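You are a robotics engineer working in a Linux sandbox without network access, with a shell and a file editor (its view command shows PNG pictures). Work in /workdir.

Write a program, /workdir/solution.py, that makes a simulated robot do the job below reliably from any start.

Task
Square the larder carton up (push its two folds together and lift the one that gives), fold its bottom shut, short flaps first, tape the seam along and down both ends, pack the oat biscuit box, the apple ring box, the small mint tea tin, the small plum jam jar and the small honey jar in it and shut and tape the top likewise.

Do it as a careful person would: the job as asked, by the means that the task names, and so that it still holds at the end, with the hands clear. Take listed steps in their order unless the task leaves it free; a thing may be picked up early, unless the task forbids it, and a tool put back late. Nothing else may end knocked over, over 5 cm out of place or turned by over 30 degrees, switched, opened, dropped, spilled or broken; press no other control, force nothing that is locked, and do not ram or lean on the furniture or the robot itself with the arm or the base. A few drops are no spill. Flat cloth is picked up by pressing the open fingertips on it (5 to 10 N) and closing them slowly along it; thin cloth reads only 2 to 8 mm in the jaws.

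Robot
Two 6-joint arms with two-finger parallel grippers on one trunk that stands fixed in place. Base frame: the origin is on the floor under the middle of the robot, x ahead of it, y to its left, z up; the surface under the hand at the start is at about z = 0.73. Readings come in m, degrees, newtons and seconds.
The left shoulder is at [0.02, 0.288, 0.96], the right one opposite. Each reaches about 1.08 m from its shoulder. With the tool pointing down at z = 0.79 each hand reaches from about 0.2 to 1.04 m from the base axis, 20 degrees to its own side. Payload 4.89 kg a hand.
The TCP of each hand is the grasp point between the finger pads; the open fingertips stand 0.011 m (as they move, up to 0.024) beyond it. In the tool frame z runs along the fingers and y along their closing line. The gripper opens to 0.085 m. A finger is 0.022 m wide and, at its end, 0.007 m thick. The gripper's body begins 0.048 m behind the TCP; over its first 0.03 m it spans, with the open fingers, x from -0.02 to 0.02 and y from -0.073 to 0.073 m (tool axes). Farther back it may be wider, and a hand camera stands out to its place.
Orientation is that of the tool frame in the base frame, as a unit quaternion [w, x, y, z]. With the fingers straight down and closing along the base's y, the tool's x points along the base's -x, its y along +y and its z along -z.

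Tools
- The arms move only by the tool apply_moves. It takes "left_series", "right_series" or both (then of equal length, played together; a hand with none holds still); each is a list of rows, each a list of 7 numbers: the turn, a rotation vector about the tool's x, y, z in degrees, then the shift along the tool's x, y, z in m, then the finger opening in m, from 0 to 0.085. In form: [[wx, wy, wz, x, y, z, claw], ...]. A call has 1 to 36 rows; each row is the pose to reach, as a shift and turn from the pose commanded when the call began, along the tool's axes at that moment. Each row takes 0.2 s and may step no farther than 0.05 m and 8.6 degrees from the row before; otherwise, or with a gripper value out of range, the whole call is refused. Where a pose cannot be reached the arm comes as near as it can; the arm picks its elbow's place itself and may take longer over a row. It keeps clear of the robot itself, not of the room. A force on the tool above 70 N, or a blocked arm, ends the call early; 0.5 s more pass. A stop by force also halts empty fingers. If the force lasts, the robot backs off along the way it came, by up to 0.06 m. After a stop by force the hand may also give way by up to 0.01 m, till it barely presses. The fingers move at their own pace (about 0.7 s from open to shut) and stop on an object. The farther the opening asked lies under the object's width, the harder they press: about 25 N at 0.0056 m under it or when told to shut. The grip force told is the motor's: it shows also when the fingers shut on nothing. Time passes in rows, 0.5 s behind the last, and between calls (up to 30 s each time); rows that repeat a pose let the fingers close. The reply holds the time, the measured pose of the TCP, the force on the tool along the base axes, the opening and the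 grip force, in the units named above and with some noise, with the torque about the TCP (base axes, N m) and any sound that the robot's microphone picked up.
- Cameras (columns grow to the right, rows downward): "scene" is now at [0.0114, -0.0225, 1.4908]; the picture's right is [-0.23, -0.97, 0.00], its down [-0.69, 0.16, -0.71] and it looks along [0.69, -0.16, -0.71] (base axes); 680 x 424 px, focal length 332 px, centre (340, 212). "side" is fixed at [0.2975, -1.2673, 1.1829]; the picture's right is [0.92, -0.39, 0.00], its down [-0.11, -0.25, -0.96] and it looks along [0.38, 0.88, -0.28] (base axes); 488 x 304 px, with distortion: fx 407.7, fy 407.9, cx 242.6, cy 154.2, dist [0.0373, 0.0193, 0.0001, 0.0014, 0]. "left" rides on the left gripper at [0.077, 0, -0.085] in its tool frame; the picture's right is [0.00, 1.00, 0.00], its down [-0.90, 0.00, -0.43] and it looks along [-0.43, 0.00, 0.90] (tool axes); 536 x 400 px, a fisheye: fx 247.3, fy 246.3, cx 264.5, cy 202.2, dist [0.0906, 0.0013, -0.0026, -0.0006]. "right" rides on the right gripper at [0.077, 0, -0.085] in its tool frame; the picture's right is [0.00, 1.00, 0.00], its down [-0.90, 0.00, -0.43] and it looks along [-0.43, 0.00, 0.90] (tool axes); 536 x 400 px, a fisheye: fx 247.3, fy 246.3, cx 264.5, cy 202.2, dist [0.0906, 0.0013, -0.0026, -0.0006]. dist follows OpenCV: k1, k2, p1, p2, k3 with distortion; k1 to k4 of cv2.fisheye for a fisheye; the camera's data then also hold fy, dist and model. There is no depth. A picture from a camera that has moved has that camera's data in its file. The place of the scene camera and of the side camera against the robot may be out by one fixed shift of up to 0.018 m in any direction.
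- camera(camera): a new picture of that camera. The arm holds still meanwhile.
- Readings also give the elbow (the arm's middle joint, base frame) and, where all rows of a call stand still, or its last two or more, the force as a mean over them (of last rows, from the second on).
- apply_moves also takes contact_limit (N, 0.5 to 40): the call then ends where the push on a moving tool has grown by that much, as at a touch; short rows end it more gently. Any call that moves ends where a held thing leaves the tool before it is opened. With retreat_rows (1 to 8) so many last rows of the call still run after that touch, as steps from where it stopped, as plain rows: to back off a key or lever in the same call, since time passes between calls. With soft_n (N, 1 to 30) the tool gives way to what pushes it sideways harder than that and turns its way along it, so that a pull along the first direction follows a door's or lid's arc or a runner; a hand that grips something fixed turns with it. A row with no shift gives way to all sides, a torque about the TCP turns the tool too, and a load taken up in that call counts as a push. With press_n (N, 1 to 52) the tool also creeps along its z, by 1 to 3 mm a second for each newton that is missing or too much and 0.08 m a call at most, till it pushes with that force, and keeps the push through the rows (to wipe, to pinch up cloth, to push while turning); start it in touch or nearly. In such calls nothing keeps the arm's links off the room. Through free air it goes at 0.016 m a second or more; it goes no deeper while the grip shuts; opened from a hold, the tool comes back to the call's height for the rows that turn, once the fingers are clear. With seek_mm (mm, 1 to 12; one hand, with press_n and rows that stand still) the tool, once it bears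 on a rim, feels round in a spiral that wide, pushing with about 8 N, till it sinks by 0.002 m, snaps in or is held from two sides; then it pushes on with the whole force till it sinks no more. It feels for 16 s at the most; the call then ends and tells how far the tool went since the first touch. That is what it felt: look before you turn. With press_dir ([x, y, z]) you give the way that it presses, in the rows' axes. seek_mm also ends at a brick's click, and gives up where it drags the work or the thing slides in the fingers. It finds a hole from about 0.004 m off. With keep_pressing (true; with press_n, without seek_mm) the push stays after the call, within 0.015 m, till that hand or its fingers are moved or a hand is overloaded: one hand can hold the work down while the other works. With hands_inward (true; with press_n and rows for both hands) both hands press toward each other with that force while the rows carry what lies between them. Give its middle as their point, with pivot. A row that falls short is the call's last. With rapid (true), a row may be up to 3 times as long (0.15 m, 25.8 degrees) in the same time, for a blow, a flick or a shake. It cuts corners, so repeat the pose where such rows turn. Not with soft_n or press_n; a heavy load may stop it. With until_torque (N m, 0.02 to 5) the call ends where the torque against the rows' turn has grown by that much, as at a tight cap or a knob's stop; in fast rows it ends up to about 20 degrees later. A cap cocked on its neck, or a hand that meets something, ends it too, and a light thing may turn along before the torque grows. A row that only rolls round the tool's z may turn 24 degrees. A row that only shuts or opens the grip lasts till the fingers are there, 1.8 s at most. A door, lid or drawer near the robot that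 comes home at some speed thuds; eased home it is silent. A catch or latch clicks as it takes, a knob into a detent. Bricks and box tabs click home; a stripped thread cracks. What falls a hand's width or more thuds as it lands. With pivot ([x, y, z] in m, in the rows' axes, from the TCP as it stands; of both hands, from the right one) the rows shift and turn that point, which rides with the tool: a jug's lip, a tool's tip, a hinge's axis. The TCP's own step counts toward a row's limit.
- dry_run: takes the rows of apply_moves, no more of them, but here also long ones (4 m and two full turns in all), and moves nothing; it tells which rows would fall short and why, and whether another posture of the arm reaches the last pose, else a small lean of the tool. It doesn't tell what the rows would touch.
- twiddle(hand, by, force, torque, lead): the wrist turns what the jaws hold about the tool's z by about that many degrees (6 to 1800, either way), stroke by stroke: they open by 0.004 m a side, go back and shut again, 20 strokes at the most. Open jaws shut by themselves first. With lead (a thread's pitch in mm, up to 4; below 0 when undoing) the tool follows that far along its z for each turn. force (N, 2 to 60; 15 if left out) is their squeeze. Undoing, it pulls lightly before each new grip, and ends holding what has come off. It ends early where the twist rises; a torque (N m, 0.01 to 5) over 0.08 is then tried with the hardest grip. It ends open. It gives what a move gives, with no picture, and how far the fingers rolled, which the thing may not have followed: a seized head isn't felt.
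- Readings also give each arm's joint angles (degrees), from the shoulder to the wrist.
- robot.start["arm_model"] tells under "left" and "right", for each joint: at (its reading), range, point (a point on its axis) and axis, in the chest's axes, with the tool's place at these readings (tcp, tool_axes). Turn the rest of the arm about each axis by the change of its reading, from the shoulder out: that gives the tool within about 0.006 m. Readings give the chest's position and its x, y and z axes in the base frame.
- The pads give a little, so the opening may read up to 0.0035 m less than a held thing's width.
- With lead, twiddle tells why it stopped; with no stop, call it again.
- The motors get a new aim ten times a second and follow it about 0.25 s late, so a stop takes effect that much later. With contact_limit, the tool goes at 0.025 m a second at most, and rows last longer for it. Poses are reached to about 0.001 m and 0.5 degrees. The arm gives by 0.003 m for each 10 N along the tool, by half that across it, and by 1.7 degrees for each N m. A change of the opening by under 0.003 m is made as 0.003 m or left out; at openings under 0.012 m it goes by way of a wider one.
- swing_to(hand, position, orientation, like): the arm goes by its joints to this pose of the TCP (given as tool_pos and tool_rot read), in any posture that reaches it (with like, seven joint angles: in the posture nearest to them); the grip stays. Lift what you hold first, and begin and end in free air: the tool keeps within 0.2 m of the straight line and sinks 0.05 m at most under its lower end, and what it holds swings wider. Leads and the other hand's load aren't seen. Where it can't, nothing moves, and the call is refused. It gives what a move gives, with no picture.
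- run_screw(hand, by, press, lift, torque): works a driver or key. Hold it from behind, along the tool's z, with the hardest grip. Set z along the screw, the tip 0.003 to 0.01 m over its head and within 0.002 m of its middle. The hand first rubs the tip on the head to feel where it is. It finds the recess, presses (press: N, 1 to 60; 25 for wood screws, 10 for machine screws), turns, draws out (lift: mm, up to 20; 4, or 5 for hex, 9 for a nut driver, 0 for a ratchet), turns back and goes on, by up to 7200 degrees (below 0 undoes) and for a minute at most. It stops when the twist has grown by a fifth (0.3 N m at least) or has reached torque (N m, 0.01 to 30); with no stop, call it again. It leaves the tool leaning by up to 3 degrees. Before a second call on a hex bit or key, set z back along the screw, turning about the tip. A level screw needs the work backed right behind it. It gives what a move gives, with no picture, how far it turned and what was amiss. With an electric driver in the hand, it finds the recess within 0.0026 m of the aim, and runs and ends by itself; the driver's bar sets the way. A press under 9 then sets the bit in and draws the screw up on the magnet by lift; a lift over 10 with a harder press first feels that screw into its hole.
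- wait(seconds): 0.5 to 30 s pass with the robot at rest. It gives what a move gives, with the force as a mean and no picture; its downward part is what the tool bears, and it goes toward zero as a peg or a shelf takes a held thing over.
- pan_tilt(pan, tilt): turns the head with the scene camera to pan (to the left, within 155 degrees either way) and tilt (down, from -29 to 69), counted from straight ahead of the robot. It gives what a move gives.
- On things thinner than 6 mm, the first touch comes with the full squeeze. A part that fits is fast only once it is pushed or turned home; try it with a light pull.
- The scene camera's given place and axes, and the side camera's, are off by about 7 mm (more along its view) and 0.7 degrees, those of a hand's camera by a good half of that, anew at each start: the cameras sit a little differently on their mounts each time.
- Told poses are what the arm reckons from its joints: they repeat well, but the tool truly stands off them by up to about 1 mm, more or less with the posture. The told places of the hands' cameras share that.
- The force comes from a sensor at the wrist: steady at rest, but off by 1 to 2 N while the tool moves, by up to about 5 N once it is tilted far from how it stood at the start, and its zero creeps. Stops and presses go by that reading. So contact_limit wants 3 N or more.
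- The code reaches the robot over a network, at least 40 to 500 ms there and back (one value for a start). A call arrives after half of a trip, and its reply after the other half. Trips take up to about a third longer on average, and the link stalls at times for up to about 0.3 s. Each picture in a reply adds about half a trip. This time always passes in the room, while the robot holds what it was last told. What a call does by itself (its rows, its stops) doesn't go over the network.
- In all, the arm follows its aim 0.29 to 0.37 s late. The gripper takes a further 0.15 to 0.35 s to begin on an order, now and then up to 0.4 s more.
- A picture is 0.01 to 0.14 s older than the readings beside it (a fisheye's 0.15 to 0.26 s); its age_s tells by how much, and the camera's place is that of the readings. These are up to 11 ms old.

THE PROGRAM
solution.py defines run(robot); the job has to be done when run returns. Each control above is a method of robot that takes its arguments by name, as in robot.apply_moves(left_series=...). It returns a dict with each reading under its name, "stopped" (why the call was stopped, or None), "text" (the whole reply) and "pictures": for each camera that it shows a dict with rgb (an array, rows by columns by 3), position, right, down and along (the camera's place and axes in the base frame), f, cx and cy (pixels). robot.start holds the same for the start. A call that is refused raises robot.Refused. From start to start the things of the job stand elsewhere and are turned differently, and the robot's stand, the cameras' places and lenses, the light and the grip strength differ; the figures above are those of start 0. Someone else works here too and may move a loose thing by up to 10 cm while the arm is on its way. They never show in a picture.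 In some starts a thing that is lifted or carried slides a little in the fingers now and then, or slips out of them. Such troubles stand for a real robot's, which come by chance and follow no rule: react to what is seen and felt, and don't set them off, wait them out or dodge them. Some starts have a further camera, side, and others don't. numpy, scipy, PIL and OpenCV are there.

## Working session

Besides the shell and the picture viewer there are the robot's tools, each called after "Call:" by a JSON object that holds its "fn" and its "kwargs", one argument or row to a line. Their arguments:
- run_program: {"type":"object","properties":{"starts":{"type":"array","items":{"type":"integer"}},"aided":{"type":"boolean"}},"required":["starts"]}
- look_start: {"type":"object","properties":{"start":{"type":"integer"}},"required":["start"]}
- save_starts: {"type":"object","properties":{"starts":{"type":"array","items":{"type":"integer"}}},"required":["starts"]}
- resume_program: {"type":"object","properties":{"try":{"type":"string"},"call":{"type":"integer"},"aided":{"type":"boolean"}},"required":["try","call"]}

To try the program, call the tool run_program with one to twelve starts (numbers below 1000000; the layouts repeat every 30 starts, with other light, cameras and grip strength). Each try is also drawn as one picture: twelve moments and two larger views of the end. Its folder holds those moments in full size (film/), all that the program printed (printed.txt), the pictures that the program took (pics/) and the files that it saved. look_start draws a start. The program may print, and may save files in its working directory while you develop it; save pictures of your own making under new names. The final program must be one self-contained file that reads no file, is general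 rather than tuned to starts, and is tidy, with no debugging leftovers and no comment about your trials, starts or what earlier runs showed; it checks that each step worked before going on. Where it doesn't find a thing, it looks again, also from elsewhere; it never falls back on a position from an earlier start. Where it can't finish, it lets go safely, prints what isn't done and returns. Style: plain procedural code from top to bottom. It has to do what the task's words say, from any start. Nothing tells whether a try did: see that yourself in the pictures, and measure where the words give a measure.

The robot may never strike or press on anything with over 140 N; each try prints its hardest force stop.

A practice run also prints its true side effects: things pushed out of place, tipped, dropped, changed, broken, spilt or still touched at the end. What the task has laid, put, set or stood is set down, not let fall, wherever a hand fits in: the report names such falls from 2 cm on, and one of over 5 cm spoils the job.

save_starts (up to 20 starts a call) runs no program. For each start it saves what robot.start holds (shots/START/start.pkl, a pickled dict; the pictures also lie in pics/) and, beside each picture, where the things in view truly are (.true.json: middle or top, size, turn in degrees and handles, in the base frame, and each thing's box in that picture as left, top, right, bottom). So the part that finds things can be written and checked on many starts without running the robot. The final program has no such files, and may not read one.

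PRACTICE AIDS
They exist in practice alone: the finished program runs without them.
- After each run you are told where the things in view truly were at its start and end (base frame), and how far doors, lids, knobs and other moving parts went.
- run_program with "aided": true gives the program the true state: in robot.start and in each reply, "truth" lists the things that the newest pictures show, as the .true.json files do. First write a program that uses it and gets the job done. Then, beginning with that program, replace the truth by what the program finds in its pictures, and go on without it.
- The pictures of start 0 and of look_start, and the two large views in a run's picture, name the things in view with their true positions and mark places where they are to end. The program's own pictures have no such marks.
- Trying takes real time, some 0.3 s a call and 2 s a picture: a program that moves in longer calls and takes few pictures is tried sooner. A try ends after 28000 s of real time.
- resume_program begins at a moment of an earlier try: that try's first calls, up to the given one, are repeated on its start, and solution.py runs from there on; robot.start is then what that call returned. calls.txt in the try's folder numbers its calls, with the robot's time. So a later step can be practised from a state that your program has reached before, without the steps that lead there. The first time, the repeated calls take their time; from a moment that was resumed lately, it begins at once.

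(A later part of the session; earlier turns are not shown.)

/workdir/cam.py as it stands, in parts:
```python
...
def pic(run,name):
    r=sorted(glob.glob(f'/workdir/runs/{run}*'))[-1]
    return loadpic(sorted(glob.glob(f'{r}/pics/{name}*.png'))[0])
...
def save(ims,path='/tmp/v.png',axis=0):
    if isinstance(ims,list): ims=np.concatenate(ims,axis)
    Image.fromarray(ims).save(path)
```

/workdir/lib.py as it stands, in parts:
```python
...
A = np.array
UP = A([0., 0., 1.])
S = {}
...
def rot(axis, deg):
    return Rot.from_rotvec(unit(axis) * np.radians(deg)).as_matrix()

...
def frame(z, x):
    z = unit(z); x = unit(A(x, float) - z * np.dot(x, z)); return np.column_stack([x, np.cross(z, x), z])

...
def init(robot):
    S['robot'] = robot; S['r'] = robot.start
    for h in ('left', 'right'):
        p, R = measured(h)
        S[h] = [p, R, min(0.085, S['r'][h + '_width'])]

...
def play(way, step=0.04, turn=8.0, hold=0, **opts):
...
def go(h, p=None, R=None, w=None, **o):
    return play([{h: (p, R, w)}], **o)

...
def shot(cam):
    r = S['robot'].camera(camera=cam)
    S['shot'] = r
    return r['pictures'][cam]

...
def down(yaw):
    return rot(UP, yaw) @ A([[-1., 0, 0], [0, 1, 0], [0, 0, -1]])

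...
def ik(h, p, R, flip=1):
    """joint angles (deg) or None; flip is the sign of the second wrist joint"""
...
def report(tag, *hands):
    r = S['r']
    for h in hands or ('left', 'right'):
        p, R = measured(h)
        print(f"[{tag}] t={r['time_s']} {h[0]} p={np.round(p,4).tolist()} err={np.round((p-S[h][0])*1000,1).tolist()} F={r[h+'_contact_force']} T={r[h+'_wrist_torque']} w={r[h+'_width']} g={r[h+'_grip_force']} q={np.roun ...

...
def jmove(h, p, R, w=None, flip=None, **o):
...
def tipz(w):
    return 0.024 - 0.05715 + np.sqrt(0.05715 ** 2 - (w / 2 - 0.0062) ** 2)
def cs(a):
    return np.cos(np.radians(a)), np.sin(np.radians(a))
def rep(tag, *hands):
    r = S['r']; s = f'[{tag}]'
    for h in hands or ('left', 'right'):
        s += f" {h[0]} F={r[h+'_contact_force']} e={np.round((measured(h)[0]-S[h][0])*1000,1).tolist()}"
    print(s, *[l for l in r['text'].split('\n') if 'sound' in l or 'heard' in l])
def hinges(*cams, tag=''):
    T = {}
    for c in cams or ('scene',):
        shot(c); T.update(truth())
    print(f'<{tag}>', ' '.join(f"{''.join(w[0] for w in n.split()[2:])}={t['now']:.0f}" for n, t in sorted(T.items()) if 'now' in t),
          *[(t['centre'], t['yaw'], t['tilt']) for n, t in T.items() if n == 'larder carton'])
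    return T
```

Call:
{"fn": "run_program", "kwargs": {
  "starts": [6],
  "aided": true
}}

```text
start 6: the program ran to its end; ended at 57 s after 31 calls; force stops 1, the hardest at 74 N; side effects: lp carton right is still touched; picture: runs/019_start6/film.png
truly, at the start (base frame, m): larder carton middle [0.74, -0.135, 0.732], turned -90.0 degrees; oat biscuit box middle [0.851, 0.246, 0.761], turned 142.0 degrees; larder carton inside top [0.695, -0.135, 0.808], turned -90.0 degrees; apple ring box middle [0.813, 0.161, 0.765], turned 142.0 degrees; small mint tea tin middle [0.933, 0.182, 0.774], turned 142.0 degrees; small plum jam jar middle [0.977, 0.261, 0.771], turned 142.0 degrees; small honey jar middle [0.901, 0.32, 0.771], turned 142.0 degrees; larder carton back bottom flap middle [0.651, -0.285, 0.741], turned to 0.0 degrees (shut 90.0, open 0.0); larder carton right bottom flap middle [0.655, -0.32, 0.734], turned to -0.0 degrees (shut 90.0, open 0.0); larder carton front bottom flap middle [0.651, -0.135, 0.732], turned to 0.0 degrees (shut 90.0, open 0.0); larder carton left bottom flap middle [0.655, -0.1, 0.738], turned to 0.0 degrees (shut 90.0, open 0.0); larder carton back wall middle [0.74, -0.285, 0.741], turned to 178.0 degrees (shut 90.0, open 0.0); larder carton left wall middle [0.74, -0.1, 0.738], turned to 2.0 degrees (shut 90.0, open 0.0); larder carton back top flap middle [0.829, -0.285, 0.741], turned to 0.0 degrees (shut 90.0, open 0.0); larder carton front top flap middle [0.829, -0.135, 0.732], turned to 0.0 degrees (shut 90.0, open 0.0); larder carton left top flap middle [0.825, -0.1, 0.738], turned to 0.0 degrees (shut 90.0, open 0.0)
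truly, at the end (base frame, m): larder carton middle [0.74, -0.194, 0.796], turned -90.0 degrees; oat biscuit box middle [0.858, 0.263, 0.761], turned 144.0 degrees; larder carton inside top [0.695, -0.149, 0.858], turned -90.0 degrees; apple ring box middle [0.823, 0.178, 0.765], turned 144.0 degrees; small mint tea tin middle [0.942, 0.202, 0.774], turned 144.0 degrees; small plum jam jar middle [0.984, 0.283, 0.771], turned 144.0 degrees; small honey jar middle [0.906, 0.34, 0.771], turned 144.0 degrees; larder carton right wall middle [0.741, -0.343, 0.906], turned to 2.0 degrees (shut 90.0, open 0.0); larder carton back wall middle [0.74, -0.31, 0.891], turned to 178.0 degrees (shut 90.0, open 0.0); larder carton right bottom flap middle [0.656, -0.343, 0.906], turned to -0.0 degrees (shut 90.0, open 0.0); larder carton back top flap middle [0.829, -0.31, 0.891], turned to 0.0 degrees (shut 90.0, open 0.0); larder carton back bottom flap middle [0.652, -0.311, 0.891], turned to 0.0 degrees (shut 90.0, open 0.0); blue tape gun middle [0.775, -0.535, 0.759], turned 0.0 degrees; larder carton front top flap middle [0.829, -0.194, 0.795], turned to -0.9 degrees (shut 90.0, open 0.0); larder carton front bottom flap middle [0.651, -0.194, 0.796], turned to -0.0 degrees (shut 90.0, open 0.0); larder carton left wall middle [0.74, -0.161, 0.78], turned to 2.0 degrees (shut 90.0, open 0.0)
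truly, parts that move: larder carton back bottom flap turns from 90 (shut) to 0 (open) degrees: 0 at the start, 0 to 0 on the way, 0 at the end; larder carton right bottom flap turns from 90 (shut) to 0 (open) degrees: -0 at the start, -0 to -0 on the way, -0 at the end; larder carton front bottom flap turns from 90 (shut) to 0 (open) degrees: 0 at the start, 0 to 0 on the way, -0 at the end; larder carton left bottom flap turns from 90 (shut) to 0 (open) degrees: 0 at the start, 0 to 0 on the way, 0 at the end; larder carton back wall turns from 90 (shut) to 0 (open) degrees: 178 at the start, 177.9 to 178 on the way, 178 at the end; larder carton left wall turns from 90 (shut) to 0 (open) degrees: 2 at the start, 2 to 2.1 on the way, 2 at the end; larder carton back top flap turns from 90 (shut) to 0 (open) degrees: 0 at the start, 0 to 0 on the way, 0 at the end; larder carton front top flap turns from 90 (shut) to 0 (open) degrees: 0 at the start, -1 to 0 on the way, -0.9 at the end
[-0.10872561 -0.0007      0.00267256] [0.25589175 0.0003     0.00307853]
[push] l F=[-1.8, 40.2, 6.7] e=[2.5, 16.7, 1.3] r F=[0.1, -40.4, 0.3] e=[1.3, -15.4, 2.5]
0.0333
[a10 0.0380] l F=[-0.6, 42.1, 5.8] e=[2.6, 16.8, 1.4] r F=[-0.1, -42.5, 1.8] e=[1.4, -16.2, 3.5]
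<> bbf=0 btf=0 bw=178 fbf=0 ftf=0 lbf=0 ltf=0 lw=2 rbf=-0 ([0.743, -0.133, 0.738], -90.0, 3)
[a24 0.0165] l F=[0.0, 22.6, 5.8] e=[2.1, 10.4, 1.7] r F=[0.1, -17.6, 1.6] e=[0.6, -7.0, 1.9]
<> bbf=0 btf=0 bw=178 fbf=0 ftf=0 lbf=0 ltf=0 lw=2 rbf=-0 ([0.742, -0.138, 0.75], -90.0, 10)
[a46 0.0120] l F=[-0.3, 32.7, 2.4] e=[2.4, 13.9, 0.1] r F=[-0.4, -26.5, 9.3] e=[0.9, -10.0, 5.3]
<> bbf=0 btf=0 bw=178 fbf=0 ftf=0 lbf=0 ltf=0 lw=2 rbf=-0 ([0.742, -0.148, 0.766], -90.0, 18)
[a70 0.0044] l F=[-0.9, 38.1, -2.6] e=[1.4, 16.2, -1.4] r F=[0.4, -29.8, 18.4] e=[1.7, -12.4, 10.5]
<> bbf=0 btf=0 bw=178 fbf=-0 ftf=0 lbf=0 ltf=0 lw=2 rbf=-0 ([0.742, -0.162, 0.783], -90.0, 28)
stopped: stopped in row 11 (right hand): the force on the tool passed its limit at 74 N (the readings are from after the stop); the commanded pose is now the measured one
[a90 -0.0018] l F=[-1.6, 1.5, 2.3] e=[0.0, 0.0, 0.0] r F=[0.0, -7.8, 7.7] e=[0.0, 0.0, 0.0]
<> bbf=0 btf=0 bw=178 fbf=-0 ftf=-0 lbf=0 ltf=0 lw=2 rbf=-0 ([0.743, -0.159, 0.792], -89.0, 33)
[left off] l F=[0.1, 0.4, -0.4] e=[-0.2, 0.6, -1.8] r F=[0.5, -2.2, 4.2] e=[-0.1, 2.0, -1.1]
<> bbf=0 btf=0 bw=178 fbf=-0 ftf=-0 lbf=0 lw=2 rbf=-0 ([0.743, -0.156, 0.792], -89.0, 33)
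[a104 0.0021] l F=[0.6, 0.2, -0.6] e=[-0.3, 0.5, -1.6] r F=[0.2, -3.8, 8.2] e=[0.6, 0.3, -0.8]
<> bbf=0 btf=0 bw=178 fbf=-0 ftf=-0 lbf=0 ltf=0 lw=2 rbf=-0 ([0.741, -0.069, 0.782], -90.0, 27)
[a118 0.0016] l F=[0.4, 0.2, -0.1] e=[-0.3, 0.5, -1.6] r F=[0.1, -4.6, 8.1] e=[0.7, 0.6, -0.8]
<> bbf=0 btf=0 bw=178 fbf=-0 ftf=-0 lbf=0 ltf=0 lw=2 rbf=-0 ([0.742, -0.032, 0.778], -90.0, 25)
[limit] l F=[0.5, 0.1, -0.4] e=[-0.2, 0.9, -1.7] r F=[-1.0, 0.2, 2.9] e=[0.0, 0.0, 0.0]
<> bbf=0 btf=0 bw=178 fbf=-0 ftf=-1 lbf=0 ltf=0 lw=2 rbf=-0 ([0.742, -0.018, 0.775], -90.0, 23)
tip [-0.01739138  0.0005      0.11833492]
[back] l F=[0.6, 0.4, -0.1] e=[-0.3, 0.7, -1.6] r F=[0.0, 1.3, 4.7] e=[0.8, -1.0, 5.9]
<> bbf=0 btf=0 bw=178 fbf=-0 ftf=-1 lbf=0 lw=2 rbf=-0 ([0.74, -0.155, 0.782], -90.0, 27)
stopped: stopped in row 2 (right hand): the held thing left the tool; the commanded pose is now the measured one
<> bbf=0 btf=0 bw=178 fbf=-0 ftf=-1 ltf=0 lw=2 rbf=-0 ([0.74, -0.194, 0.796], -90.0, 36)
```

```bash
cd /workdir
cat > solution.py <<'E'
import sys, os
sys.path.insert(0, '/workdir')
from lib import *

def force(h): return A(S['r'][h + '_contact_force'])
def run(robot):
    init(robot)
    O = A([0.740, -0.135, 0.73]); C = rot(UP, -90); ex, ey = C[:, 0], C[:, 1]
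    W = lambda x, y, z: O + C @ A([x, y, z])
    RL = lambda t: rot(ey, -t) @ down(0)
    RR = lambda t: rot(ey, t) @ down(0)
    eL = lambda R: 0.0235 * R[:, 2] - 0.007 * R[:, 1]
    eR = lambda R: 0.0235 * R[:, 2] + 0.007 * R[:, 1]
    play([{'left': (W(-0.125, 0, z) - eL(RL(10)), RL(10), 0.0), 'right': (W(0.275, 0, z + 0.003) - eR(RR(20)), RR(20), 0)} for z in (0.08, 0.012)])
    for h, up in (('left', 0.0005), ('right', 0.0040)):
        go(h, S[h][0] - UP * 0.02, contact_limit=4, step=0.002)
        go(h, S[h][0] + UP * up)
    go('left', S['left'][0] + ex * 0.016, step=0.004)
    go('right', S['right'][0] - ex * 0.04, step=0.002, contact_limit=6)
    L0 = S['left'][0] + eL(RL(10)); R0 = S['right'][0] + eR(RR(20))
    dirv = lambda a: cs(a)[0] * ex + cs(a)[1] * UP
    H = R0 - 0.15 * dirv(2)
    def state(a, pre):
        t = np.interp(a, [35, 85], [10, 45]); s = np.interp(a, [15, 72], [0, 0.06]) * ex
        share = np.interp(a, [20, 60], [0.5, 0]); R = RR(np.interp(a, [20, 75], [20, -8]))
        return {'left': (L0 + s + share * pre * ex + UP * 0.014 * (cs(t)[1] - cs(10)[1]) - eL(RL(t)), RL(t), 0),
                'right': (H + s + (0.15 - (1 - share) * pre) * dirv(a) - eR(R), R, 0)}
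    pre = 0.038
    play([state(2, pre)], step=0.003, hold=2); rep('push')
    a0 = 2
    for a, want in ((14, 44), (26, 14), (48, 12), (70, 14), (92, 16)):
        give = np.interp(a, [20, 70], [0.00085, 0.0005])
        p1 = pre if a == 14 else pre + (want - force('right') @ dirv(a0)) * give
        play([state(b, p) for b, p in zip(np.linspace(a0, a, 8)[1:], np.linspace(pre, p1, 8)[1:])], step=0.006, hold=2); a0 = a; pre = p1
        rep(f'a{a} {pre:.4f}')
    hinges()
    go('left', S['left'][0] - 0.12 * RL(45)[:, 2]); go('left', S['left'][0] + A([-0.05, 0.05, 0.1])); rep('left off'); hinges()
    for a, want in ((104, 12), (118, 6)):
        p1 = pre + (want - force('right') @ dirv(a0)) * 0.0005
        play([{'right': state(b, p)['right']} for b, p in zip(np.linspace(a0, a, 8)[1:], np.linspace(pre, p1, 8)[1:])], step=0.006, hold=2); a0 = a; pre = p1
        rep(f'a{a} {pre:.4f}'); hinges()
    go('right', S['right'][0] + 0.045 * dirv(220), contact_limit=8, step=0.002); rep('limit'); hinges()
    print('tip', C.T @ (S['right'][0] + eR(S['right'][1]) - H))
    play([{'right': state(b, 0)['right']} for b in np.linspace(132, 66, 12)], step=0.008, hold=2); rep('back'); hinges()
    go('right', S['right'][0] + ex * 0.03 + UP * 0.05); hinges()
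E
```

```text
(no output)
```

Call:
{"fn": "run_program", "kwargs": {
  "starts": [6],
  "aided": true
}}

```text
start 6: the program ran to its end; ended at 57 s after 27 calls; force stops 0; side effects: none; picture: runs/020_start6/film.png
truly, at the start (base frame, m): larder carton middle [0.74, -0.135, 0.732], turned -90.0 degrees; oat biscuit box middle [0.851, 0.246, 0.761], turned 142.0 degrees; larder carton inside top [0.695, -0.135, 0.808], turned -90.0 degrees; apple ring box middle [0.813, 0.161, 0.765], turned 142.0 degrees; small mint tea tin middle [0.933, 0.182, 0.774], turned 142.0 degrees; small plum jam jar middle [0.977, 0.261, 0.771], turned 142.0 degrees; small honey jar middle [0.901, 0.32, 0.771], turned 142.0 degrees; larder carton back bottom flap middle [0.651, -0.285, 0.741], turned to 0.0 degrees (shut 90.0, open 0.0); larder carton right bottom flap middle [0.655, -0.32, 0.734], turned to -0.0 degrees (shut 90.0, open 0.0); larder carton front bottom flap middle [0.651, -0.135, 0.732], turned to 0.0 degrees (shut 90.0, open 0.0); larder carton left bottom flap middle [0.655, -0.1, 0.738], turned to 0.0 degrees (shut 90.0, open 0.0); larder carton back wall middle [0.74, -0.285, 0.741], turned to 178.0 degrees (shut 90.0, open 0.0); larder carton left wall middle [0.74, -0.1, 0.738], turned to 2.0 degrees (shut 90.0, open 0.0); larder carton back top flap middle [0.829, -0.285, 0.741], turned to 0.0 degrees (shut 90.0, open 0.0); larder carton front top flap middle [0.829, -0.135, 0.732], turned to 0.0 degrees (shut 90.0, open 0.0); larder carton left top flap middle [0.825, -0.1, 0.738], turned to 0.0 degrees (shut 90.0, open 0.0)
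truly, at the end (base frame, m): larder carton middle [0.741, -0.184, 0.732], turned -90.0 degrees; oat biscuit box middle [0.851, 0.246, 0.761], turned 142.0 degrees; larder carton inside top [0.696, -0.183, 0.808], turned -90.0 degrees; apple ring box middle [0.813, 0.161, 0.765], turned 142.0 degrees; small mint tea tin middle [0.933, 0.182, 0.774], turned 142.0 degrees; small plum jam jar middle [0.977, 0.261, 0.771], turned 142.0 degrees; small honey jar middle [0.901, 0.32, 0.771], turned 142.0 degrees; larder carton right wall middle [0.74, -0.3, 0.808], turned to 86.2 degrees (shut 90.0, open 0.0); larder carton right top flap middle [0.825, -0.301, 0.808], turned to -0.0 degrees (shut 90.0, open 0.0); larder carton right bottom flap middle [0.655, -0.3, 0.808], turned to -0.0 degrees (shut 90.0, open 0.0); larder carton left bottom flap middle [0.656, -0.076, 0.809], turned to 0.0 degrees (shut 90.0, open 0.0); larder carton left wall middle [0.741, -0.077, 0.809], turned to 86.2 degrees (shut 90.0, open 0.0); larder carton back wall middle [0.741, -0.193, 0.885], turned to 93.8 degrees (shut 90.0, open 0.0); larder carton back top flap middle [0.83, -0.194, 0.885], turned to 0.0 degrees (shut 90.0, open 0.0); larder carton back bottom flap middle [0.652, -0.193, 0.885], turned to 0.0 degrees (shut 90.0, open 0.0); blue tape gun middle [0.775, -0.535, 0.759], turned 0.0 degrees
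truly, parts that move: larder carton back bottom flap turns from 90 (shut) to 0 (open) degrees: 0 at the start, 0 to 0 on the way, 0 at the end; larder carton right bottom flap turns from 90 (shut) to 0 (open) degrees: -0 at the start, -0 to -0 on the way, -0 at the end; larder carton front bottom flap turns from 90 (shut) to 0 (open) degrees: 0 at the start, 0 to 0 on the way, 0 at the end; larder carton left bottom flap turns from 90 (shut) to 0 (open) degrees: 0 at the start, 0 to 0 on the way, 0 at the end; larder carton back wall turns from 90 (shut) to 0 (open) degrees: 178 at the start, 45 to 178 on the way, 93.8 at the end; larder carton left wall turns from 90 (shut) to 0 (open) degrees: 2 at the start, 2 to 119.6 on the way, 86.2 at the end; larder carton back top flap turns from 90 (shut) to 0 (open) degrees: 0 at the start, 0 to 0 on the way, 0 at the end; larder carton front top flap turns from 90 (shut) to 0 (open) degrees: 0 at the start, 0 to 0 on the way, 0 at the end
[push] l F=[-1.8, 42.9, 6.1] e=[2.6, 17.4, 1.3] r F=[-0.4, -41.3, 0.7] e=[0.5, -16.1, 2.9]
[a14 0.0380] l F=[-1.5, 43.4, 5.8] e=[2.8, 17.6, 1.3] r F=[-0.1, -41.3, 7.1] e=[0.7, -15.3, 5.8]
[a26 0.0155] l F=[0.1, 19.2, 6.2] e=[1.8, 8.7, 1.6] r F=[1.2, -15.3, 5.3] e=[0.4, -5.8, 2.8]
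[a48 0.0129] l F=[-0.2, 18.7, 3.1] e=[0.7, 8.5, 0.3] r F=[1.3, -13.8, 10.7] e=[0.9, -5.1, 6.2]
[a70 0.0113] l F=[0.3, 16.1, -1.4] e=[0.9, 7.6, -0.2] r F=[0.5, -9.2, 17.6] e=[0.5, -3.4, 8.7]
[a92 0.0094] l F=[-0.1, 7.5, -1.4] e=[0.5, 4.6, -0.8] r F=[-0.2, -1.6, 16.3] e=[0.2, 0.3, 8.5]
<> bbf=0 btf=0 bw=85 fbf=0 lbf=0 ltf=0 lw=95 rbf=-0 rw=95 ([0.741, -0.194, 0.734], -90.0, 1)
[left off] l F=[1.1, 0.2, 0.2] e=[-0.7, 0.9, 0.1] r F=[-0.6, -0.7, 14.7] e=[0.3, 0.3, 8.4]
<> bbf=0 btf=0 bw=87 fbf=0 ftf=0 lbf=0 lw=93 rbf=-0 rw=93 ([0.741, -0.194, 0.732], -90.0, 0)
[a104 0.0081] l F=[1.0, 0.2, 0.0] e=[-0.5, 0.8, 0.2] r F=[1.3, 1.8, 12.6] e=[0.3, 0.8, 6.9]
<> bbf=0 btf=0 bw=75 fbf=0 ftf=0 lbf=0 lw=105 rbf=-0 rw=105 ([0.741, -0.194, 0.732], -90.0, 0)
[a118 0.0048] l F=[0.8, 0.4, 0.2] e=[-0.3, 0.8, 0.0] r F=[1.1, -0.2, 2.0] e=[-0.4, 0.4, 3.0]
<> bbf=0 btf=0 bw=60 fbf=0 ftf=0 lbf=0 rbf=-0 rtf=-0 rw=120 ([0.74, -0.193, 0.732], -90.0, 0)
[limit] l F=[0.9, 0.6, 0.0] e=[-0.3, 0.7, 0.0] r F=[-0.7, 0.6, 3.3] e=[0.0, 0.0, 0.0]
<> bbf=0 btf=0 bw=45 fbf=0 ftf=0 lbf=0 rbf=-0 rtf=-0 rw=135 ([0.741, -0.19, 0.732], -90.0, 0)
tip [-0.03952701 -0.00024149  0.10377656]
[back] l F=[1.1, 0.2, -0.1] e=[-0.3, 0.6, 0.0] r F=[-0.1, 0.3, 0.3] e=[-0.1, -1.1, -1.5]
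<> bbf=0 btf=0 bw=94 lbf=0 ltf=0 lw=86 rbf=-0 rw=86 ([0.741, -0.184, 0.732], -90.0, 0)
<> bbf=0 btf=0 bw=94 lbf=0 ltf=0 lw=86 rbf=-0 rw=86 ([0.741, -0.184, 0.732], -90.0, 0)
```

```bash
cd /workdir && cp solution.py exp_square.py
tail -3 runs/020_start6/calls.txt; ls runs/020_start6/pics | tail -4
```

```text
25 55.4 s camera
26 56.8 s apply_moves
27 56.9 s camera
032_scene.json
032_scene.png
034_scene.json
034_scene.png
```

```bash
cd /workdir && cat > solution.py <<'E'
import sys, os
sys.path.insert(0, '/workdir')
from lib import *

def force(h): return A(S['r'][h + '_contact_force'])
def run(robot):
    init(robot)
    C = rot(UP, -90); ex, ey = C[:, 0], C[:, 1]
    M = A([0.741, -0.189, 0.8085]); w = 0.055
    def tool(inw, v, beta):
        c, s = cs(beta); return frame(c * inw + s * v, -s * inw + c * v)
    def clamp(M, G, gap, beta=50, phi=75):
        out = {}
        for h, sgn in (('left', 1), ('right', -1)):
            inw = sgn * G @ ex
            R = tool(inw, G @ (cs(phi)[1] * ey - cs(phi)[0] * UP), beta)
            out[h] = (M + G @ (0.015 * UP) - inw * (0.1134 + gap) - tipz(w) * R[:, 2] + 0.011 * R[:, 0], R, w)
        return out
    I = np.eye(3)
    for h in ('left', 'right'):
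        p, R, _ = clamp(M + UP * 0.12, I, 0.05)[h]
        print(h, ik(h, p, R).round())
        jmove(h, p, R, w)
    play([clamp(M, I, 0.03)], step=0.02); rep('near')
    play([clamp(M, I, -0.01)], step=0.002, contact_limit=4); rep('touch')
    gap = np.linalg.norm(S['left'][0] - S['right'][0]) - np.linalg.norm(clamp(M, I, 0)['left'][0] - clamp(M, I, 0)['right'][0]); gap /= 2
    print('gap', gap)
    gap -= 0.004
    play([clamp(M, I, gap)], step=0.002, hold=2); rep('squeeze'); hinges()
    M1 = A([0.72, -0.189, 0.73 + 0.1255])
    way = [clamp(M + UP * 0.05, I, gap)]
    for t in np.linspace(0, 1, 13)[1:]:
        c = M + t * (M1 - M); c[2] = 0.73 + 0.02 + np.interp(t, [0, 0.3, 0.7, 1], [0.11, 0.14, 0.148, 0.13])
        way.append(clamp(c, rot(ex, -90 * t), gap))
    play(way, step=0.015, turn=5, hold=2); rep('turned'); hinges()
    G = rot(ex, -90)
    play([clamp(M1 - UP * 0.01, G, gap)], step=0.002, contact_limit=3); rep('down')
    z = S['left'][0][2] - clamp(M1, G, gap)['left'][0][2]; print('dz', z); M1[2] += z
    play([clamp(M1, G, 0.02)], step=0.003, hold=2); rep('open'); hinges(); shot('side')
    def flap(f, back=0, beta=60, r=0.05):
        out = {}
        for h, sgn in (('left', 1), ('right', -1)):
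            inw = sgn * ex; R = tool(inw, -UP, beta); c, s = cs(f); n = -c * inw + s * UP
            tip = A([M1[0], M1[1], 0.902]) - 0.11 * inw + r * (s * inw + c * UP) + n * (0.0034 + 0.011 * abs(R[:, 0] @ n) + back)
            out[h] = (tip - tipz(w) * R[:, 2], R, w)
        return out
    play([flap(0, 0.02), flap(0, 0.005)], step=0.02, hold=2); rep('at flaps'); f0 = 0
    for f, b in ((20, None), (45, 0), (90, 40), (110, 60), (125, 70)):
        play([flap(x) for x in np.linspace(f0, f, 8)], step=0.006, hold=2); rep(f); hinges(); f0 = f
        if b is not None:
            play([flap(x) for x in np.linspace(f0, b, 8)], step=0.01, hold=2); rep(b); hinges(); f0 = b
    shot('side')
E
```

```text
(no output)
```

Call:
{"fn": "resume_program", "kwargs": {
  "try": "020_start6",
  "call": 27,
  "aided": true
}}

```text
start 6: the program ran to its end; ended at 130 s after 32 calls; force stops 0; side effects: none; picture: runs/021_start6/film.png
truly, at the start (base frame, m): larder carton middle [0.74, -0.135, 0.732], turned -90.0 degrees; oat biscuit box middle [0.851, 0.246, 0.761], turned 142.0 degrees; larder carton inside top [0.695, -0.135, 0.808], turned -90.0 degrees; apple ring box middle [0.813, 0.161, 0.765], turned 142.0 degrees; small mint tea tin middle [0.933, 0.182, 0.774], turned 142.0 degrees; small plum jam jar middle [0.977, 0.261, 0.771], turned 142.0 degrees; small honey jar middle [0.901, 0.32, 0.771], turned 142.0 degrees; larder carton back bottom flap middle [0.651, -0.285, 0.741], turned to 0.0 degrees (shut 90.0, open 0.0); larder carton right bottom flap middle [0.655, -0.32, 0.734], turned to -0.0 degrees (shut 90.0, open 0.0); larder carton front bottom flap middle [0.651, -0.135, 0.732], turned to 0.0 degrees (shut 90.0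, open 0.0); larder carton left bottom flap middle [0.655, -0.1, 0.738], turned to 0.0 degrees (shut 90.0, open 0.0); larder carton back wall middle [0.74, -0.285, 0.741], turned to 178.0 degrees (shut 90.0, open 0.0); larder carton left wall middle [0.74, -0.1, 0.738], turned to 2.0 degrees (shut 90.0, open 0.0); larder carton back top flap middle [0.829, -0.285, 0.741], turned to 0.0 degrees (shut 90.0, open 0.0); larder carton front top flap middle [0.829, -0.135, 0.732], turned to 0.0 degrees (shut 90.0, open 0.0); larder carton left top flap middle [0.825, -0.1, 0.738], turned to 0.0 degrees (shut 90.0, open 0.0)
truly, at the end (base frame, m): larder carton middle [0.741, -0.183, 0.732], turned -90.0 degrees; oat biscuit box middle [0.851, 0.246, 0.761], turned 142.0 degrees; larder carton inside top [0.696, -0.183, 0.808], turned -90.0 degrees; apple ring box middle [0.813, 0.161, 0.765], turned 142.0 degrees; small mint tea tin middle [0.933, 0.182, 0.774], turned 142.0 degrees; small plum jam jar middle [0.977, 0.261, 0.771], turned 142.0 degrees; small honey jar middle [0.901, 0.32, 0.771], turned 142.0 degrees; larder carton back wall middle [0.741, -0.194, 0.885], turned to 93.9 degrees (shut 90.0, open 0.0); larder carton back bottom flap middle [0.652, -0.193, 0.885], turned to 0.0 degrees (shut 90.0, open 0.0); larder carton left wall middle [0.741, -0.077, 0.809], turned to 86.1 degrees (shut 90.0, open 0.0); larder carton right wall middle [0.74, -0.3, 0.808], turned to 86.1 degrees (shut 90.0, open 0.0); larder carton back top flap middle [0.83, -0.194, 0.885], turned to 0.0 degrees (shut 90.0, open 0.0); larder carton left bottom flap middle [0.656, -0.076, 0.809], turned to 0.0 degrees (shut 90.0, open 0.0); larder carton right bottom flap middle [0.655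, -0.3, 0.808], turned to -0.0 degrees (shut 90.0, open 0.0); larder carton left top flap middle [0.826, -0.077, 0.809], turned to 0.0 degrees (shut 90.0, open 0.0); larder carton right top flap middle [0.825, -0.301, 0.808], turned to -0.0 degrees (shut 90.0, open 0.0)
truly, parts that move: larder carton back bottom flap turns from 90 (shut) to 0 (open) degrees: 0 at the start, 0 to 0 on the way, 0 at the end; larder carton right bottom flap turns from 90 (shut) to 0 (open) degrees: -0 at the start, -0 to -0 on the way, -0 at the end; larder carton front bottom flap turns from 90 (shut) to 0 (open) degrees: 0 at the start, 0 to 0 on the way, 0 at the end; larder carton left bottom flap turns from 90 (shut) to 0 (open) degrees: 0 at the start, 0 to 0 on the way, 0 at the end; larder carton back wall turns from 90 (shut) to 0 (open) degrees: 178 at the start, 45 to 178 on the way, 93.9 at the end; larder carton left wall turns from 90 (shut) to 0 (open) degrees: 2 at the start, 2 to 135 on the way, 86.1 at the end; larder carton back top flap turns from 90 (shut) to 0 (open) degrees: 0 at the start, 0 to 0 on the way, 0 at the end; larder carton front top flap turns from 90 (shut) to 0 (open) degrees: 0 at the start, 0 to 0 on the way, 0 at the end
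: stopped in row 11 (left hand): the arm was blocked (forearm on something outside); the commanded pose is now the measured one
[squeeze] l F=[0.9, 0.6, 0.6] e=[0.0, 0.0, 0.0] r F=[-0.1, 0.1, -3.7] e=[0.0, 0.0, 0.0]
<> bbf=0 btf=0 bw=94 fbf=0 lbf=0 ltf=0 lw=86 rbf=-0 rw=86 ([0.741, -0.184, 0.732], -90.0, 0)
[turned] l F=[0.4, 0.4, -0.4] e=[0.1, -0.2, 0.5] r F=[-0.4, -0.9, 1.6] e=[0.4, 0.1, -0.2]
<> bbf=0 btf=0 bw=94 fbf=0 lbf=0 ltf=0 lw=86 rbf=-0 rw=86 ([0.741, -0.184, 0.732], -90.0, 0)
[down] l F=[0.3, 0.2, -0.3] e=[0.2, -0.2, -0.4] r F=[-0.9, -0.8, 0.6] e=[0.5, 0.3, -0.6]
dz -0.010000000000000009
[open] l F=[0.6, -0.7, -0.1] e=[-0.1, -0.1, 0.0] r F=[-0.4, -0.1, 1.0] e=[0.1, 0.5, -0.5]
<> bbf=0 btf=0 bw=94 fbf=0 lbf=0 ltf=0 lw=86 rbf=-0 rw=86 ([0.741, -0.184, 0.732], -90.0, 0)
[at flaps] l F=[0.6, 0.4, 0.1] e=[0.2, -0.1, -0.3] r F=[-0.1, -0.7, 0.6] e=[0.4, -0.2, -0.6]
[20] l F=[0.8, 0.2, 0.1] e=[0.3, 0.2, -0.2] r F=[0.4, -0.5, 0.0] e=[0.0, -0.2, 0.3]
<> bbf=0 btf=0 bw=94 lbf=0 ltf=0 lw=86 rbf=-0 rtf=-0 rw=86 ([0.741, -0.184, 0.732], -90.0, 0)
[45] l F=[0.5, 0.3, 0.5] e=[0.6, 0.4, 0.0] r F=[0.1, -0.9, 0.8] e=[-0.2, 0.0, -0.2]
<> bbf=0 btf=0 bw=94 lbf=0 ltf=0 lw=86 rbf=-0 rtf=-0 rw=86 ([0.741, -0.184, 0.732], -90.0, 0)
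[0] l F=[0.3, -0.2, -0.1] e=[0.0, -0.4, 0.2] r F=[0.0, -0.3, 0.7] e=[0.5, -0.1, -0.8]
<> bbf=0 btf=0 bw=94 lbf=0 ltf=0 lw=86 rbf=-0 rtf=-0 rw=86 ([0.741, -0.184, 0.732], -90.0, 0)
[90] l F=[0.4, 0.3, 0.6] e=[0.1, -0.0, -0.0] r F=[-0.4, -0.8, 0.5] e=[0.2, -0.4, -0.5]
<> bbf=0 btf=0 bw=94 lbf=0 ltf=0 lw=86 rbf=-0 rtf=-0 rw=86 ([0.741, -0.184, 0.732], -90.0, 0)
[40] l F=[0.8, -0.2, 0.3] e=[0.4, 0.2, -0.4] r F=[0.1, -0.8, 0.4] e=[0.1, -0.2, -0.4]
<> bbf=0 btf=0 bw=94 lbf=0 ltf=0 lw=86 rbf=-0 rtf=-0 rw=86 ([0.741, -0.184, 0.732], -90.0, 0)
[110] l F=[0.9, 0.1, 0.4] e=[0.0, 0.2, -0.3] r F=[-0.1, -0.7, 1.0] e=[0.1, 0.3, -0.6]
<> bbf=0 btf=0 bw=94 lbf=0 ltf=0 lw=86 rbf=-0 rtf=-0 rw=86 ([0.741, -0.184, 0.732], -90.0, 0)
[60] l F=[0.7, -0.3, 0.6] e=[0.4, -0.0, 0.0] r F=[0.0, -0.5, 0.2] e=[-0.2, -0.1, -0.4]
<> bbf=0 btf=0 bw=94 lbf=0 ltf=0 lw=86 rbf=-0 rtf=-0 rw=86 ([0.741, -0.184, 0.732], -90.0, 0)
[125] l F=[1.4, -6.9, 13.2] e=[0.2, -2.5, 7.5] r F=[-1.9, 4.3, 15.3] e=[-0.1, 1.2, 6.5]
<> bbf=0 btf=0 bw=94 lbf=0 ltf=0 lw=86 rbf=-0 rtf=-0 rw=86 ([0.741, -0.184, 0.732], -90.0, 0)
[70] l F=[0.5, -0.3, 0.1] e=[0.7, 0.1, 0.1] r F=[0.2, -0.2, 0.1] e=[0.2, 0.2, -0.4]
<> bbf=0 btf=0 bw=94 lbf=0 ltf=0 lw=86 rbf=-0 rtf=-0 rw=86 ([0.741, -0.183, 0.732], -90.0, 0)
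```

```bash
cd /workdir && head -12 runs/021_start6/printed.txt | cut -c1-200; python - <<'E'
from PIL import Image
import glob
fs=sorted(glob.glob('/workdir/runs/021*/film/*.png')); print(fs[:5])
ims=[Image.open(f).convert('RGB') for f in fs[1:4]]
o=Image.new('RGB',(sum(i.width for i in ims),ims[0].height))
for k,i in enumerate(ims): o.paste(i,(k*i.width,0))
o.save('/tmp/v.png')
E
```

```text
left [ 15.  50. 100. 227.  64. -86.]
right [ -28.   43.  115.  219.   24. -107.]
stopped: stopped in row 7 (left hand): the arm was blocked (forearm on something outside); the commanded pose is now the measured one
[near] l F=[1.7, 0.8, 0.9] e=[0.0, 0.0, 0.0] r F=[0.0, 0.1, -3.7] e=[0.0, 0.0, 0.0]
stopped: stopped in row 16 (left hand): the arm was blocked (forearm on something outside); the commanded pose is now the measured one
[touch] l F=[1.2, 0.6, 0.8] e=[0.0, 0.0, 0.0] r F=[0.1, 0.1, -4.1] e=[0.0, 0.0, 0.0]
gap 0.013248728696547502
stopped: stopped in row 11 (left hand): the arm was blocked (forearm on something outside); the commanded pose is now the measured one
[squeeze] l F=[0.9, 0.6, 0.6] e=[0.0, 0.0, 0.0] r F=[-0.1, 0.1, -3.7] e=[0.0, 0.0, 0.0]
<> bbf=0 btf=0 bw=94 fbf=0 lbf=0 ltf=0 lw=86 rbf=-0 rw=86 ([0.741, -0.184, 0.732], -90.0, 0)
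[turned] l F=[0.4, 0.4, -0.4] e=[0.1, -0.2, 0.5] r F=[-0.4, -0.9, 1.6] e=[0.4, 0.1, -0.2]
<> bbf=0 btf=0 bw=94 fbf=0 lbf=0 ltf=0 lw=86 rbf=-0 rw=86 ([0.741, -0.184, 0.732], -90.0, 0)
['/workdir/runs/021_start6/film/00_0s.png', '/workdir/runs/021_start6/film/01_18s.png', '/workdir/runs/021_start6/film/02_30s.png', '/workdir/runs/021_start6/film/03_49s.png', '/workdir/runs/021_start6/film/04_63s.png']
```

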